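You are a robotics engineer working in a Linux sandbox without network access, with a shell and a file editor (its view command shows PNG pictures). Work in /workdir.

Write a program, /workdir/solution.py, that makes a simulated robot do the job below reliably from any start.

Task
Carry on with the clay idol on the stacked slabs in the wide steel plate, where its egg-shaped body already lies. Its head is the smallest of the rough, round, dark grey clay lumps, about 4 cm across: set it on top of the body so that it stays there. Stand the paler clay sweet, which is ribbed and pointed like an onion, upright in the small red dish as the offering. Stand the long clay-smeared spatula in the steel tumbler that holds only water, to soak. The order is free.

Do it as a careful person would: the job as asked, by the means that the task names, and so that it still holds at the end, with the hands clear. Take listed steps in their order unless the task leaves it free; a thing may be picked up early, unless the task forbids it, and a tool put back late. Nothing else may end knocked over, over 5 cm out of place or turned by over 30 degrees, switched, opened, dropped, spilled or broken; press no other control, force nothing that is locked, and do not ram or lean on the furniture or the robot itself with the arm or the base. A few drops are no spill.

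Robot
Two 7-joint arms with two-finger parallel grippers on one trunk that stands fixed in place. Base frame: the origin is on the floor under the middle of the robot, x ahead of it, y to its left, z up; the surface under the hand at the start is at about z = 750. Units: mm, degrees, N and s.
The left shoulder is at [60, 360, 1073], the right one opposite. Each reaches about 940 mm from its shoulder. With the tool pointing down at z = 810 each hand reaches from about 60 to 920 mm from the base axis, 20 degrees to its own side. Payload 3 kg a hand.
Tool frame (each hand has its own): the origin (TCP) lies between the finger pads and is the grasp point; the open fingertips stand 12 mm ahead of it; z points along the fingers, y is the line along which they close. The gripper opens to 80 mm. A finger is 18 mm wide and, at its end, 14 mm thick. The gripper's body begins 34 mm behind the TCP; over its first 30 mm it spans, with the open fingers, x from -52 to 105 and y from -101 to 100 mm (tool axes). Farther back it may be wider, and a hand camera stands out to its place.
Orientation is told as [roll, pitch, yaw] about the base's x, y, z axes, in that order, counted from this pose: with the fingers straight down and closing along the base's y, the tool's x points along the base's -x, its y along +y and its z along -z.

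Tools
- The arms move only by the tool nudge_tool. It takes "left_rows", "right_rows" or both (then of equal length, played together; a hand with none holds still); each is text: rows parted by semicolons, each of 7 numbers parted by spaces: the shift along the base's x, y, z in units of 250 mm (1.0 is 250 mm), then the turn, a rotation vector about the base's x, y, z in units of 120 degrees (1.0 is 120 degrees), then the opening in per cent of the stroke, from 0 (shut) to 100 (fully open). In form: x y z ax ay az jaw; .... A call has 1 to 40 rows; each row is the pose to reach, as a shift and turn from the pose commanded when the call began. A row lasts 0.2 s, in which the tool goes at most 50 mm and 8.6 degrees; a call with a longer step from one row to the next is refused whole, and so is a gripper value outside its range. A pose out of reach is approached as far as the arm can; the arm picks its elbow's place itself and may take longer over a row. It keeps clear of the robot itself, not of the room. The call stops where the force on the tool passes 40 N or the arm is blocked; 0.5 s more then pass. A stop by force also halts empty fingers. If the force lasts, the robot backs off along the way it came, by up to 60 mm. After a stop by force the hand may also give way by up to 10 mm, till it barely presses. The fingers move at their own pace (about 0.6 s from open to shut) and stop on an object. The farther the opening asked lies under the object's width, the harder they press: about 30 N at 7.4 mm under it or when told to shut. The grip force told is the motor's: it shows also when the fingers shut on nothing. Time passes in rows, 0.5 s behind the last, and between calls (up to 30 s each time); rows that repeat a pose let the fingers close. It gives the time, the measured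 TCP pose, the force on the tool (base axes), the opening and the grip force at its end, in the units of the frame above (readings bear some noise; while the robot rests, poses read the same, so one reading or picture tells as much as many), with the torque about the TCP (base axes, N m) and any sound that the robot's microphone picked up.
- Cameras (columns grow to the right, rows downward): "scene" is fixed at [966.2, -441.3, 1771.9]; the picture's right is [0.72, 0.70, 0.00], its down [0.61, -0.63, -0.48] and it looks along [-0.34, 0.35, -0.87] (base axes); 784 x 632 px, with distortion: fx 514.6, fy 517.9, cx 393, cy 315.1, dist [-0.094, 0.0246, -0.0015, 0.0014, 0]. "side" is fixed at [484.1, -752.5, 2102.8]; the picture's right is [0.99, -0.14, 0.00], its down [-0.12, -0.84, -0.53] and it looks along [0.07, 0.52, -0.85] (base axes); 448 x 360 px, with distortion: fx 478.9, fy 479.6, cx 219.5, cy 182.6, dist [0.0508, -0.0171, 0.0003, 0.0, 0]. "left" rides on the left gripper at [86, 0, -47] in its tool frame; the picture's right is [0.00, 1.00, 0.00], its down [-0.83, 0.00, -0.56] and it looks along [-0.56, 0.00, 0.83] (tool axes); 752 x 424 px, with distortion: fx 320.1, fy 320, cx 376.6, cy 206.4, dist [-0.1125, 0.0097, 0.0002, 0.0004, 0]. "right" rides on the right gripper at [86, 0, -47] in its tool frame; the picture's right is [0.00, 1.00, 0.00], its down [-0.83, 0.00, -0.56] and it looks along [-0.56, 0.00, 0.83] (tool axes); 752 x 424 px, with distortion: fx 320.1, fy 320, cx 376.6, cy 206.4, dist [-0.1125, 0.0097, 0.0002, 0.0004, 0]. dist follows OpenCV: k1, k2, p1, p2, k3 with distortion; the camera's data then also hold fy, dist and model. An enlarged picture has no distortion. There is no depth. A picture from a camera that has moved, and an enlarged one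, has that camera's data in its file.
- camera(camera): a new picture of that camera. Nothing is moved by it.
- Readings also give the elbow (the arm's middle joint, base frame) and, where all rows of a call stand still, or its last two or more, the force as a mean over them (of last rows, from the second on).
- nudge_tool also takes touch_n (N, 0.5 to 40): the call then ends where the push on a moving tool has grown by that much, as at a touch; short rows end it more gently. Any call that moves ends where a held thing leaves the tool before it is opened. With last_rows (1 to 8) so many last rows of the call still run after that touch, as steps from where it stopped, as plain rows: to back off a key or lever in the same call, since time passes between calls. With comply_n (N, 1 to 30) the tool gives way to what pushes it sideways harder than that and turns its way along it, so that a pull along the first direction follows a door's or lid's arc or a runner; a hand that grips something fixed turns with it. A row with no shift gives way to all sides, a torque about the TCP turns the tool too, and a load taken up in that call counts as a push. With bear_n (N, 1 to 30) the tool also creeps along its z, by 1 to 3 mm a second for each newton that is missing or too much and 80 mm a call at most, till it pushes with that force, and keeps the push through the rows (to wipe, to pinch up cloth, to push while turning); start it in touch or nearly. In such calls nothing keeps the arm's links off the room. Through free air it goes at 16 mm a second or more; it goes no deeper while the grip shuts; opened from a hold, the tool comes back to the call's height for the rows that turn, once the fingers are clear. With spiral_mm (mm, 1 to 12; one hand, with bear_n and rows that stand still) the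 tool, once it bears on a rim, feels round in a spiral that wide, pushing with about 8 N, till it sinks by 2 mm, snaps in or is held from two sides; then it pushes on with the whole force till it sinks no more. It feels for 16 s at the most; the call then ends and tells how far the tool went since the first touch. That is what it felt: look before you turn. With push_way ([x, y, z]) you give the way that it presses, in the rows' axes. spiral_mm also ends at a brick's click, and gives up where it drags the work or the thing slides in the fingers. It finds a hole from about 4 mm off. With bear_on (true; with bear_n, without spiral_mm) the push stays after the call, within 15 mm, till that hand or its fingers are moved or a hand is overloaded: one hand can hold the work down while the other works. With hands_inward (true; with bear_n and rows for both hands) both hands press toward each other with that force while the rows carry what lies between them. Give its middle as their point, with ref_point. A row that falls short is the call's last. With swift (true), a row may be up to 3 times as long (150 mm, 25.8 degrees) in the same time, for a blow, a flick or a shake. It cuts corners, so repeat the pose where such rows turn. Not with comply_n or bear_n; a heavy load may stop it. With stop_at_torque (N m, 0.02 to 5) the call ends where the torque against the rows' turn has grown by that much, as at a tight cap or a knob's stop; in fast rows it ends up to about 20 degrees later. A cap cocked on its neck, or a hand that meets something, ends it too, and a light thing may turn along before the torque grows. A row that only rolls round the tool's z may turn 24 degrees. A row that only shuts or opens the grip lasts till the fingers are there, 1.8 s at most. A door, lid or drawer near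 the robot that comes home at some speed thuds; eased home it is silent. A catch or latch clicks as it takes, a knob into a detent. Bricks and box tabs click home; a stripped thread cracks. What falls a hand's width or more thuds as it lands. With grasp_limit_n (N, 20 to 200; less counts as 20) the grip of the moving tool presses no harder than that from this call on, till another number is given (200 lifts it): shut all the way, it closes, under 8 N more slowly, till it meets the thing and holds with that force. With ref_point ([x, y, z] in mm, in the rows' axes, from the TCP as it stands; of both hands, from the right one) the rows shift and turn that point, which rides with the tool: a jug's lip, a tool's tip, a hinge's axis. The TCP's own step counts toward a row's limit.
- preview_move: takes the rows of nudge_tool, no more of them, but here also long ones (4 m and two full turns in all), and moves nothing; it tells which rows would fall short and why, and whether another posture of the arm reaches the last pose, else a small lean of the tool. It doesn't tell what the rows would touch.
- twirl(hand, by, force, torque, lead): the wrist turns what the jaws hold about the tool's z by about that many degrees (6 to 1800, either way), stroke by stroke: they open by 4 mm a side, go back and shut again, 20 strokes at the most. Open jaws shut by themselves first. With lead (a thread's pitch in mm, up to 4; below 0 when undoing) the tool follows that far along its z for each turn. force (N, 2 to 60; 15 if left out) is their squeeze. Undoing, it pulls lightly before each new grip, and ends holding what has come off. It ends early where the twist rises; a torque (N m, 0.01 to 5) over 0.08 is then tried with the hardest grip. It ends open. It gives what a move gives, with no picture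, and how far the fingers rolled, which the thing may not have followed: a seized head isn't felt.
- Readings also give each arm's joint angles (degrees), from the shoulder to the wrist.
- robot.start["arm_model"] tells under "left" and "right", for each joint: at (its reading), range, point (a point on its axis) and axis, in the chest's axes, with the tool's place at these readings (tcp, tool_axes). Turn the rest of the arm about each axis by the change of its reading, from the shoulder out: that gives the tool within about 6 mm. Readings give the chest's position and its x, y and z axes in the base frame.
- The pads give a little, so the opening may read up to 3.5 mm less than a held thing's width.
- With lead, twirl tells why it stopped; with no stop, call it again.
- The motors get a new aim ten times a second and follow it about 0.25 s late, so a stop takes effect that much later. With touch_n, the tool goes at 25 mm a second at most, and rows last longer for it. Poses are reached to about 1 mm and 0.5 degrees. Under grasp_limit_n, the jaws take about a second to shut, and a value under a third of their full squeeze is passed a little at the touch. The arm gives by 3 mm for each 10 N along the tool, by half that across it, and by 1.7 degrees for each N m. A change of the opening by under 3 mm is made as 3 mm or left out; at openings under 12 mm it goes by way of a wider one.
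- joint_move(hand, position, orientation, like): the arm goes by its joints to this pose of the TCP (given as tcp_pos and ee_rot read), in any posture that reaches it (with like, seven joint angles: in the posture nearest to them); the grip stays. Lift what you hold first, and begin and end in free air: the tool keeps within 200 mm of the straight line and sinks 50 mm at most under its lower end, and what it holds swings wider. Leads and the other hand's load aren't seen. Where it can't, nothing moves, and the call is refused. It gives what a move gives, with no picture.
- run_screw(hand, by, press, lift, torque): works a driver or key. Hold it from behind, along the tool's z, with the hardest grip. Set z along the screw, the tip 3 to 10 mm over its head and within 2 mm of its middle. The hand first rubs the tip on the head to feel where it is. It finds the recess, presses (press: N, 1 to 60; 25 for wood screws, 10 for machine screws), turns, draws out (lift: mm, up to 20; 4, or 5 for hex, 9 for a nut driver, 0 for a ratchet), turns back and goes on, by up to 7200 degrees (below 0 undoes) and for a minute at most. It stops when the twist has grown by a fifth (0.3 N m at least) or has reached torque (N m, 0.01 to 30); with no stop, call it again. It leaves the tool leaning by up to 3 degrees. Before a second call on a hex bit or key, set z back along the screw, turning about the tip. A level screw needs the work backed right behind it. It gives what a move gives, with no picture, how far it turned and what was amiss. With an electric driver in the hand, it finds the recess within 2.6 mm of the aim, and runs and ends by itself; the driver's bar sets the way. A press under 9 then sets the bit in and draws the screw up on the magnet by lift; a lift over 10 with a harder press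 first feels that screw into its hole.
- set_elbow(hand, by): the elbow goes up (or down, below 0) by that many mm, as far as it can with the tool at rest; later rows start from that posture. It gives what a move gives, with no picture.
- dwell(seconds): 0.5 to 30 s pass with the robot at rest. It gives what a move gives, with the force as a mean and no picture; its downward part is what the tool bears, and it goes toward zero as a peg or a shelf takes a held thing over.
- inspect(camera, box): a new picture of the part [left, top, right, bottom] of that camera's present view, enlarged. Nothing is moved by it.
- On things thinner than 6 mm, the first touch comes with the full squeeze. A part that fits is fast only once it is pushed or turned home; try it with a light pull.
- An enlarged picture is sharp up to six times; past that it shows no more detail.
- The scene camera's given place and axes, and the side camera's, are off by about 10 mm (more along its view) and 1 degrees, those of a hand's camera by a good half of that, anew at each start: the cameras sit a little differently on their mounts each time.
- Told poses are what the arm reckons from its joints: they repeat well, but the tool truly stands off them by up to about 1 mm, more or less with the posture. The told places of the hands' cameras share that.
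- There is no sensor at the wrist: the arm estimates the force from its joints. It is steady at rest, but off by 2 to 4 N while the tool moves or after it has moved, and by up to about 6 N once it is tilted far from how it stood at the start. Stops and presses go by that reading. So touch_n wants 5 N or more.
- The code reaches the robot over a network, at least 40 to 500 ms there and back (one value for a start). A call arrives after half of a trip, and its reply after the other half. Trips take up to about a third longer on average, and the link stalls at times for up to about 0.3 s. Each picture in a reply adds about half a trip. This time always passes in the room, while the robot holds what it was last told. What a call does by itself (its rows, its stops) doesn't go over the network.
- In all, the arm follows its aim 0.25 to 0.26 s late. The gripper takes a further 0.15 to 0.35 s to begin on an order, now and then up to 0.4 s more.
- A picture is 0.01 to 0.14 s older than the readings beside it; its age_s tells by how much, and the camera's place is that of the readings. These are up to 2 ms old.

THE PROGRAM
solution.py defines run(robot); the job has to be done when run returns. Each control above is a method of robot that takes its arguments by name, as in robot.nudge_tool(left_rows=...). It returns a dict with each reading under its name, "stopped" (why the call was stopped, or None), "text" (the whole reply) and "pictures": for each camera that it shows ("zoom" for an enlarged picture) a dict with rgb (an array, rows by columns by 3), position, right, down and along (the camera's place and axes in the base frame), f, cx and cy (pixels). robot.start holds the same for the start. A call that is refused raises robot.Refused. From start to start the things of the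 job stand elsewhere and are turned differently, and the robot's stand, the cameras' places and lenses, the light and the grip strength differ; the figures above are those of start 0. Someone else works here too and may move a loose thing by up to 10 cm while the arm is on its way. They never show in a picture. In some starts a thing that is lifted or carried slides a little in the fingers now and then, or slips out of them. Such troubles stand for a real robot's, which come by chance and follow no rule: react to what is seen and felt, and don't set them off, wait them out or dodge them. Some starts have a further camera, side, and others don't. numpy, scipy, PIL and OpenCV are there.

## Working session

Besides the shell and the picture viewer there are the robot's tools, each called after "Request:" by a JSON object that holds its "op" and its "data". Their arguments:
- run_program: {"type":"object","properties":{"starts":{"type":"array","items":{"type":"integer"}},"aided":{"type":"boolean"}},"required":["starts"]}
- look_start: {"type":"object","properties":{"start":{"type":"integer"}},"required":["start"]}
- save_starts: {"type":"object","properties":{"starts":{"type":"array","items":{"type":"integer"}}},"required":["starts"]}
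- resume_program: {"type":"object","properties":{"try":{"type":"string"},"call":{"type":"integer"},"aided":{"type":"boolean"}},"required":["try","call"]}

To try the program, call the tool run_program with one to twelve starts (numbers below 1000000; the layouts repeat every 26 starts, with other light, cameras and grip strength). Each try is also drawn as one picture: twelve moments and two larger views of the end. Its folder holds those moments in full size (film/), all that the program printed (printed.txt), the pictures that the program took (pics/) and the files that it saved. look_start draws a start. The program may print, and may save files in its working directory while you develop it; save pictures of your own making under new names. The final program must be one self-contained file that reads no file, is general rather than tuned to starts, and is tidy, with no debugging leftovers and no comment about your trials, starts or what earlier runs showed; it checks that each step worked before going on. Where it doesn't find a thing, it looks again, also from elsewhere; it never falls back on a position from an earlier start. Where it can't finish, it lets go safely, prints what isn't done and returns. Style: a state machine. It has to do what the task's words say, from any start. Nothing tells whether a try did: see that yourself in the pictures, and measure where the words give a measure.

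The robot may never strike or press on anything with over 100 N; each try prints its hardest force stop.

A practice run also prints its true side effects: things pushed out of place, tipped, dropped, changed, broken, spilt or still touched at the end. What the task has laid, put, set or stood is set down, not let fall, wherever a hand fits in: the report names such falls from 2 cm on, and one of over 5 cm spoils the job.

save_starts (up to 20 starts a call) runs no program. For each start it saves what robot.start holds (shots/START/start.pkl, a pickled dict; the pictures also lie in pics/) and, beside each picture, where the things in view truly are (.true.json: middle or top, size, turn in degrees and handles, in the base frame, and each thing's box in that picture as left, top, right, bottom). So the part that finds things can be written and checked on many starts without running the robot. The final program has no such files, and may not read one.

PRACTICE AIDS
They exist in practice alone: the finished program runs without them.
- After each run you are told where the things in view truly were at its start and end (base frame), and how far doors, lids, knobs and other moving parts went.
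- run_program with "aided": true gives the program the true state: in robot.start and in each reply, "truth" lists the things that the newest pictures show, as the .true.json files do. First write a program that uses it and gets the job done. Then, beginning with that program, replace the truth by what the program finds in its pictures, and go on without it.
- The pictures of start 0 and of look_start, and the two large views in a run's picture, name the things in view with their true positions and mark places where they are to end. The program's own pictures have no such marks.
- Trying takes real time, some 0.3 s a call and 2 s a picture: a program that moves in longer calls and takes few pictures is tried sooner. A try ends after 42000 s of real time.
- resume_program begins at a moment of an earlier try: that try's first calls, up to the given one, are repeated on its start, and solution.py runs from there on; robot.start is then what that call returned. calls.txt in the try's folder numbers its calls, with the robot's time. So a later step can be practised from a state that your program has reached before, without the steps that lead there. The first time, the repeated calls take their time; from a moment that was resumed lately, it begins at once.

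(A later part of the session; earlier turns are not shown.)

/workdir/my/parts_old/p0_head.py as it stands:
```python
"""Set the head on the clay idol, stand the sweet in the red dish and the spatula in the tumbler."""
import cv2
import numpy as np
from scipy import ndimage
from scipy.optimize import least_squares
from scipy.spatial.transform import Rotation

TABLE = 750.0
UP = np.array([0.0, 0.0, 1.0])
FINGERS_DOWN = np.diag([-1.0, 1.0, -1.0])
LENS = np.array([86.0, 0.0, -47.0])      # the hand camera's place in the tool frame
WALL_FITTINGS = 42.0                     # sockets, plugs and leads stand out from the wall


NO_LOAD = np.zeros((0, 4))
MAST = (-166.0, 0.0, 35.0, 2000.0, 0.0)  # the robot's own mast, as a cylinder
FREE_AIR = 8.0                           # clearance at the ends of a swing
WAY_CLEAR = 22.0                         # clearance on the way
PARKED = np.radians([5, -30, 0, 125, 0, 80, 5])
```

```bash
        hand.creep(way.poses[1])
        errand.lower(hand, way.poses[2], early=16)
        errand.let_go(hand)
        self.scene.note(errand.name, hand.pose @ self.grip)
        hand.withdraw(40)
        return self.survey

    def verify(self):
        errand, hand = self.plan[:2]
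        hand.withdraw(0)
        self.rig.call("dwell", seconds=2)
        if not errand.is_done():
            raise Setback(errand.duty)
        self.done.append(errand)
        return self.choose

    # trouble and the end

    def recover(self):
        """Get the hands into free air. A thing still held is tried once more, then laid down."""
        for hand in self.rig.hands:
            hand.pose = hand.measured()
            if len(hand.load) and self.plan.errand.is_held(hand):
                hand.withdraw(0)
                return self.lay_down
            if len(hand.load) or hand.opening < 20:
                hand.load = NO_LOAD
                hand.glide(opening=self.plan.errand.opening)
            hand.withdraw(30)
        self.rig.call("dwell", seconds=2)
        return self.survey

    def review(self):
        """What was done earlier has to hold still."""
        self.count["reviews"] += 1
        for errand in self.done[:-1] if self.count["reviews"] < 3 else ():
            if not errand.is_done():
                self.done.remove(errand)
                raise Setback(errand.duty)
        return self.finish

    def finish(self):
        for hand in self.rig.hands:
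            try:
                hand.park()
            except (Setback, self.rig.robot.Refused) as setback:
                print(setback)
        for errand in self.errands:
            if errand not in self.done:
                print(f"not done: {errand.duty}")
        return None


def run(robot):
    Job(robot).run()
E
cat > my/dev.py <<'E'


# ---- dev hooks
import sys, pickle, traceback, time
TRUTH={}; SH=[]; ST=['']
NAMES=dict(head='small stock lump',sweet='dry clay modak',dish='red diya',tumbler='rinsing tumbler',spatula='clay spatula',body='clay ball',plate='wide steel plate',vase='tall vase')
def _c(t): return np.array(t.get('centre',t.get('top')),float)
def take_truth(r,rig=None):
    for x in r.get('truth') or []:
        o=TRUTH.get(x['name']); TRUTH[x['name']]=x
        if o and x['name'] in NAMES.values() and np.linalg.norm(_c(o)-_c(x))>3: print('      T',x['name'],_c(o),'->',_c(x),x.get('yaw'),x.get('tilt'))
def _call(self,control,**a):
    r=getattr(self.robot,control)(**a); self.reply={**self.reply,**r}; take_truth(r)
    if control in('joint_move','nudge_tool'):
        h=a.get('hand') or ('left' if 'left_rows' in a else 'right')
        extra={k:v for k,v in a.items() if k in('touch_n','grasp_limit_n')}
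        print('%.1f'%r['t'],control[:5],h,r[h+'_tcp_pos'],r[h+'_ee_rot'],'F',r[h+'_contact_force'],'w',r[h+'_width'],r[h+'_grip_force'],extra or '',('STOP '+r['stopped'][:150]) if r['stopped'] else '', np.round(r[h+'_joint angles']).astype(int) if control=='joint_move' else '')
    if 'sound' in r.get('text','').lower() or 'thud' in r.get('text',''): print('   SOUND',r['text'][-200:].replace('\n',' '))
    return r['stopped']
Rig.call=_call
_view=Hand.view
def view_(self,control,key,table=None,**a):
    v=_view(self,control,key,table,**a); pic=dict(self.rig.reply['pictures'][key]); pic['png']=cv2.imencode('.png',pic.pop('rgb')[:,:,::-1])[1]
    f=sys._getframe(2); tag=[]
    while f and len(tag)<3: tag.append(f.f_code.co_name); f=f.f_back
    SH.append(dict(tag='<'.join(tag),zoom=key=='zoom',side=self.side,pic=pic,pose=tuple(v.tool),width=v.width,blockers=v.blockers,table=v.table,truth=dict(TRUTH),t=self.rig.reply['t'])); print('   pic',len(SH)-1,self.side,key,tag[0]); return v
Hand.view=view_
def _err(n,pose):
    t=TRUTH.get(NAMES[n])
    if not t: return ''
    if n=='spatula': return np.round([*(pose.apply([102,0,0])-_c(t))[:2],(bearing(pose.axes[:,0])-t['yaw']+180)%360-180],1)
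    return np.round((pose.apply([0,0,22 if n=='sweet' else 0])-_c(t))[:2],1),round(tilt(pose.axes[:,2])),t.get('tilt')
_note=Scene.note
def note_(self,n,pose): _note(self,n,pose); print('   NOTE',n,pose.place.round(),'err',_err(n,pose))
Scene.note=note_
def _log(name,show):
    f=globals()[name]
    def g(*a,**k):
        r=f(*a,**k); print('   ',name,show(r,*a)); return r
    globals()[name]=g
def _t(n): return _c(TRUTH[NAMES[n]]) if NAMES[n] in TRUTH else np.zeros(3)
_log('find_mount',lambda r,*a:r.round(1)); _log('find_bounds',lambda r,*a:r); _log('find_plate',lambda r,*a:(round(r[0],2),(r[1]-_t('plate'))[:2].round()))
_log('find_vase',lambda r,*a:None if r is None else (r-_t('vase'))[:2].round()); _log('ribs',lambda r,*a:(round(r[0],2),r[1].round()))
_log('scan',lambda r,v,s,*a:([k for k in SHAPES if SHAPES[k] is s],[(round(m,2),*p.place[:2].round().astype(int).tolist()) for m,p in r]))
_log('find_summit',lambda r,*a:((r.top-at(_t('body'),0)).round(1),r.area,round(bearing(r.lengthwise))))
_log('find_again',lambda r,v,s:(round(r[0],2),r[1].round(1),'err',(s.top+r[1]-_t('body'))[:2].round(1)))
for _n in('survey','choose','approach','grasp','deliver','lay_down','verify','recover','review','finish'):
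    def _w(f):
        def g(self):
            print('STATE',f.__name__,(self.plan.errand.name,self.plan.hand.side,self.plan.relay) if self.plan else '','cpu %.0f'%time.process_time()); sys.stdout.flush(); return f(self)
        g.__name__=f.__name__; return g
    setattr(Job,_n,_w(getattr(Job,_n)))
def run(robot):
    out=sys.stdout; sys.stdout=open('log.txt','w')
    try: take_truth(robot.start); Job(robot).run()
    except Exception: traceback.print_exc(file=sys.stdout)
    finally:
        sys.stdout.close(); sys.stdout=out; pickle.dump(SH,open('shots.pkl','wb'))
        for l in open('log.txt'):
            if l.startswith(('setback','not done','Traceback')) or 'Error' in l: print(l.strip()[:110])
E
cat > my/build.sh <<'E'
#!/bin/bash
cd /workdir; cat my/parts/p[0-9]_*.py > solution.py; [ "$1" = dev ] && cat my/dev.py >> solution.py; python -m py_compile solution.py && wc -l solution.py
E
chmod +x my/build.sh; rm my/parts/dbg.py; my/build.sh dev; python -m pyflakes solution.py 2>&1 | head
```

```text
1782 solution.py
python3.13: No module named pyflakes
```

```bash
cd /workdir; ls; ls my my/parts; wc -l my/parts/*.py my/dev.py solution.py; cat my/build.sh
```

```text
__pycache__
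my
pics
runs
shots
solution.py
start0
my:
a.png
ba.py
build.sh
camu.py
dev.py
e1.py
e2.py
e3.py
e4.py
e4b.py
e5.py
e6.py
e7.py
keys.py
kin0.py
lib.py
lib0.py
m0.png
m1.png
m2.png
mont.py
ov.py
parts
parts_old
sh.py
summ.py
summ2.py
t1.py
t2.py
t3.py
t4.py
t5.py

my/parts:
p0_head.py
p1_kin.py
p2_hand.py
p3_sight.py
p4_scene.py
p5_errands.py
p6_job.py
    38 my/parts/p0_head.py
   243 my/parts/p1_kin.py
   309 my/parts/p2_hand.py
   437 my/parts/p3_sight.py
   233 my/parts/p4_scene.py
   278 my/parts/p5_errands.py
   184 my/parts/p6_job.py
    60 my/dev.py
  1782 solution.py
  3564 total
#!/bin/bash
cd /workdir; cat my/parts/p[0-9]_*.py > solution.py; [ "$1" = dev ] && cat my/dev.py >> solution.py; python -m py_compile solution.py && wc -l solution.py
```

```bash
cd /workdir; cat my/parts/p0_head.py my/parts/p1_kin.py
```

```text
"""Set the head on the clay idol, stand the sweet in the red dish and the spatula in the tumbler.

A state machine (Job) surveys the table with the hand cameras and then runs three errands, each as
approach, grasp, carry, set down and verify. A step that does not work out leads to a fresh look.
Lengths are in mm, angles in degrees; joint postures are in radians.
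"""
from collections import Counter
from typing import NamedTuple

import cv2
import numpy as np
from scipy import ndimage
from scipy.optimize import minimize
from scipy.sparse.csgraph import dijkstra
from scipy.spatial.transform import Rotation

TABLE = 750.0
UP = np.array([0.0, 0.0, 1.0])
YAWS = range(-180, 180, 15)

FINGERS_DOWN = np.diag([-1.0, 1.0, -1.0])
LENS = np.array([86.0, 0.0, -47.0])      # the hand camera's nominal place in the tool frame
LENS_PITCH = 34.0                        # how far it looks in toward the fingers
PARKED = np.radians([5, -30, 0, 125, 0, 80, 5])
MAST = (-166.0, 0.0, 35.0, 2000.0, 0.0)  # the robot's own mast, as a cylinder
NO_LOAD = np.zeros((0, 4))

WALL_FITTINGS = 42.0                     # sockets, plugs and leads stand out from the wall
SWING_FLOOR = TABLE + 100                # fast moves stay above all loose things
FREE_AIR = 8.0                           # clearance at the ends of a swing
WAY_CLEAR = 22.0                         # clearance on the way
TOUCH = 8.0                              # N at which a guarded move ends


class Setback(Exception):
    """A step did not work out; the state machine looks again and goes on from there."""


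# --------------------------------------------------------------------------- geometry

def unit(v):
    v = np.asarray(v, float)
    return v / np.linalg.norm(v, axis=-1, keepdims=True)


def turn(axis, degrees):
    return Rotation.from_rotvec(unit(axis) * degrees, degrees=True).as_matrix()


def heading(degrees):
    return np.array([np.cos(np.radians(degrees)), np.sin(np.radians(degrees)), 0.0])


def bearing(v):
    return float(np.degrees(np.arctan2(v[1], v[0])))


def tilt(v):
    """Angle between a direction and the vertical."""
    return float(np.degrees(np.arccos(np.clip(unit(v)[2], -1, 1))))


def at(point, z):
    return np.array([point[0], point[1], z], float)


def apart(a, b):
    """Distance as seen from above."""
    return float(np.hypot(a[0] - b[0], a[1] - b[1]))


def ramp(value, zero, one):
    return np.clip((value - zero) / (one - zero), 0, 1)


def attitude(yaw, lean=0.0):
    """Tool axes for a yaw; a positive lean points the fingers toward the camera's side."""
    return turn(UP, yaw) @ turn([0, 1, 0], lean) @ FINGERS_DOWN


class Pose(NamedTuple):
    place: np.ndarray
    axes: np.ndarray = np.eye(3)

    def apply(self, points):
        return self.place + np.asarray(points, float) @ self.axes.T

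    def __matmul__(self, inner):
        return Pose(self.apply(inner.place), self.axes @ inner.axes)

    def inverse(self):
        return Pose(-self.place @ self.axes, self.axes.T)

    def shifted(self, by):
        return Pose(self.place + by, self.axes)

    def yawed(self, by):
        return Pose(self.place, turn(UP, by) @ self.axes)

    def backed(self, by):
        """Drawn back along its own z."""
        return self.shifted(-by * self.axes[:, 2])

    def at_height(self, z):
        return Pose(at(self.place, z), self.axes)


def stack(poses):
    return Pose(np.array([pose.place for pose in poses]), np.array([pose.axes for pose in poses]))


def between(start, end):
    """Stacked poses in small steps along straight lines from stacked starts to stacked ends."""
    twist = Rotation.from_matrix(end.axes @ start.axes.transpose(0, 2, 1)).as_rotvec()
    shift = end.place - start.place
    steps = int(max(np.linalg.norm(shift, axis=1).max() / 20,
                    np.linalg.norm(twist, axis=1).max() / 0.1)) + 1
    return [Pose(start.place + shift * s, Rotation.from_rotvec(twist * s).as_matrix() @ start.axes)
            for s in np.arange(1, steps + 1) / steps]


# --------------------------------------------------------------------------- arm and room models

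def finger_balls(opening):
    """Balls (x, y, z, radius) in the tool frame that cover the fingers."""
    balls = []
    for side in (-1, 1):
        balls += [(x, side * (opening / 2 + 7), z, 7) for x in (-3, 3) for z in (5, -6)]
        balls += [(0, side * (opening / 2 + 15), z, 11) for z in (-19, -31)]
    return np.array(balls, float)


def gripper_balls(outward):
    """The same for the gripper's body, its camera and the flange."""
    balls = [(0, y, -72, 30) for y in np.linspace(-73, 73, 5)]
    balls += [(92, 0, -60, 21), (65, 0, -80, 13), (45, 0, -95, 13),
              (0, 0, -125, 46), (0, 60 * outward, -128, 32)]
    for side in (-1, 1):
        balls += [(13 * side, y, -42, 8) for y in np.linspace(-93, 93, 11)]
        balls += [(-44, 13 * side, z, 8) for z in (-42, -68)]
        balls += [(97, 11 * side, -44, 10), (104, 11 * side, -60, 10), (75, 11 * side, -58, 10)]
    return np.array(balls, float) + [0, 0, 0, 4]


def fingertip_drop(axes):
    """How far the fingertips hang below the TCP."""
    return 12 * abs(axes[2, 2]) + 9 * abs(axes[2, 0])


def post_gap(centres, radii, post):
    """Distance of balls from an upright cylinder (x, y, radius, top, bottom)."""
    x, y, radius, top, bottom = post
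    across = np.hypot(centres[..., 0] - x, centres[..., 1] - y) - radius
    return prism_gap(across, np.maximum(centres[..., 2] - top, bottom - centres[..., 2])) - radii


def prism_gap(across, along):
    outside = np.hypot(np.maximum(across, 0), np.maximum(along, 0))
    return outside + np.minimum(np.maximum(across, along), 0)


class Chain:
    """Kinematics of one arm, for many postures at once."""

    def __init__(self, start, side):
        model = start["arm_model"][side]
        chest = np.array(start["chest position"])
        self.outward = 1 if side == "left" else -1
        self.zero = np.radians(model["at"])
        self.limits = np.radians(model["range"]) + np.radians([5, -5])
        self.limits[3] = np.clip(self.limits[3], *np.radians([38, 163]))
        self.points = np.array(model["point"]) + chest
        self.axes = unit(model["axis"])
        self.tool = Pose(np.array(model["tcp"]) + chest, np.array(model["tool_axes"]).T)
        self.shoulder = self.points[0]
        self.cross = np.array([np.cross(np.eye(3), axis) for axis in self.axes])
        self.link_of, self.link_balls = self._link_balls()

    def _link_balls(self):
        shoulder, upper, elbow, wrist = self.points[[1, 2, 3, 5]]
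        fore = self.axes[4] * np.sign(self.axes[4] @ (wrist - elbow))
        inward = -self.outward * self.axes[5] * np.sign(self.axes[5][1])
        balls = [(2, shoulder + (upper - shoulder) * s, 70) for s in (0.5, 0.75)]
        balls += [(3, elbow + self.axes[3] * s, 68) for s in (-55, 0, 55)]
        balls += [(4, wrist - fore * s, 70) for s in (340, 280, 220)]
        balls += [(4, wrist - fore * s + inward * 80, 50) for s in (160, 110, 60)]
        balls += [(4, wrist + inward * 75, 65), (5, wrist, 65)]
        balls += [(5, self.tool.backed(s).place, 58) for s in (170, 210, 250)]
        return np.array([b[0] for b in balls]), np.array([[*b[1], b[2]] for b in balls])

    def links(self, q):
        """Turn and shift of every link from where it stood at the model's readings."""
        d = (q - self.zero)[:, :, None, None]
        own = np.eye(3) + np.sin(d) * self.cross + (1 - np.cos(d)) * (self.cross @ self.cross)
        move = self.points - np.einsum("nkij,kj->nki", own, self.points)
        for k in range(1, 7):
            move[:, k] = move[:, k - 1] + np.einsum("nij,nj->ni", own[:, k - 1], move[:, k])
            own[:, k] = own[:, k - 1] @ own[:, k]
        return own, move

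    def poses(self, q):
        turns, shifts = self.links(q)
        return Pose(turns[:, 6] @ self.tool.place + shifts[:, 6], turns[:, 6] @ self.tool.axes)

    def pose(self, posture):
        return Pose(*(part[0] for part in self.poses(posture[None])))

    def balls(self, q, carried):
        """Centres and radii of the balls on the links, followed by those riding on the tool."""
        turns, shifts = self.links(q)
        arm = np.einsum("nkij,kj->nki", turns[:, self.link_of], self.link_balls[:, :3])
        tool = self.tool.apply(carried[:, :3]) @ turns[:, 6].transpose(0, 2, 1)
        centres = np.concatenate([arm + shifts[:, self.link_of], tool + shifts[:, 6:]], axis=1)
        return centres, np.r_[self.link_balls[:, 3], carried[:, 3]]

    def solve(self, q, goal, steps):
        """Least joint motion toward the poses, as the arm does it. Tells which were reached."""
        for _ in range(steps):
            turns, shifts = self.links(q)
            tcp = turns[:, 6] @ self.tool.place + shifts[:, 6]
            spin = np.einsum("nkij,kj->nki", turns, self.axes)
            pivots = np.einsum("nkij,kj->nki", turns, self.points) + shifts
            rows = np.concatenate([np.cross(spin, tcp[:, None] - pivots) / 1000, spin], axis=2)
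            twist = Rotation.from_matrix(goal.axes @ (turns[:, 6] @ self.tool.axes).transpose(0, 2, 1))
            error = np.concatenate([(goal.place - tcp) / 1000, twist.as_rotvec()], axis=1)
            gram = rows.transpose(0, 2, 1) @ rows + 1e-4 * np.eye(6)
            step = (rows @ np.linalg.solve(gram, error[:, :, None]))[:, :, 0]
            step /= np.maximum(1, np.abs(step).max(axis=1, keepdims=True) / 0.35)
            q = np.clip(q + step, *self.limits.T)
        return q, np.abs(error).max(axis=1) < 5e-4

    def seeds(self, place):
        """Postures with the elbow up, swung to either side, that face the place."""
        facing = -self.outward * bearing(place - self.shoulder)
        return np.radians([[facing - 0.75 * swing, 20, swing, 115, 0, 50, roll]
                           for swing in (-75, -45, -20, 0, 20, 45, 75) for roll in (-130, 30)])

    def strain(self, q):
        """A cost for postures near a joint's limit or with a twisted or locked wrist."""
        slack = np.minimum(q - self.limits[:, 0], self.limits[:, 1] - q)
        near = ramp(slack, np.radians(15), 0)
        locked = np.abs(np.sin(q[:, 4])) * np.exp(-(q[:, 5] / 0.45) ** 2)
        return 1.5 * (near ** 2).sum(axis=1) + 0.5 * locked + 0.3 * np.abs(q[:, 4])


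class Room:
    """What the arms have to keep clear of: the side wall, known things and unknown clutter."""

    CLUTTER_TOP = TABLE + 75

    def __init__(self):
        self.wall = np.inf
        self.edge = 0.0
        self.posts = {}
        self.clutter = None

    def put(self, name, cylinders):
        """A cylinder is x, y, radius, top and, if it does not stand on the table, bottom."""
        self.posts[name] = [(*cylinder, 0.0)[:5] for cylinder in cylinders]

    def drop(self, name):
        self.posts.pop(name, None)

    def gaps(self, centres, radii, ignore=()):
        """Each ball's distance to the nearest of the known things and the wall."""
        fittings = 4 + (WALL_FITTINGS - 4) * ramp(centres[..., 2] + radii, TABLE + 100, TABLE + 230)
        gap = self.wall - fittings - centres[..., 1] - radii
        for name, posts in self.posts.items():
            if name not in ignore:
                for post in posts:
                    gap = np.minimum(gap, post_gap(centres, radii, post))
        return gap

    def clutter_gaps(self, centres, radii):
        """The same for whatever else covers the table; its height is only a guess."""
        if self.clutter is None:
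            return np.full(centres.shape[:-1], np.inf)
        grid, distance = self.clutter
        return prism_gap(grid.read(distance, centres), centres[..., 2] - self.CLUTTER_TOP) - radii
```

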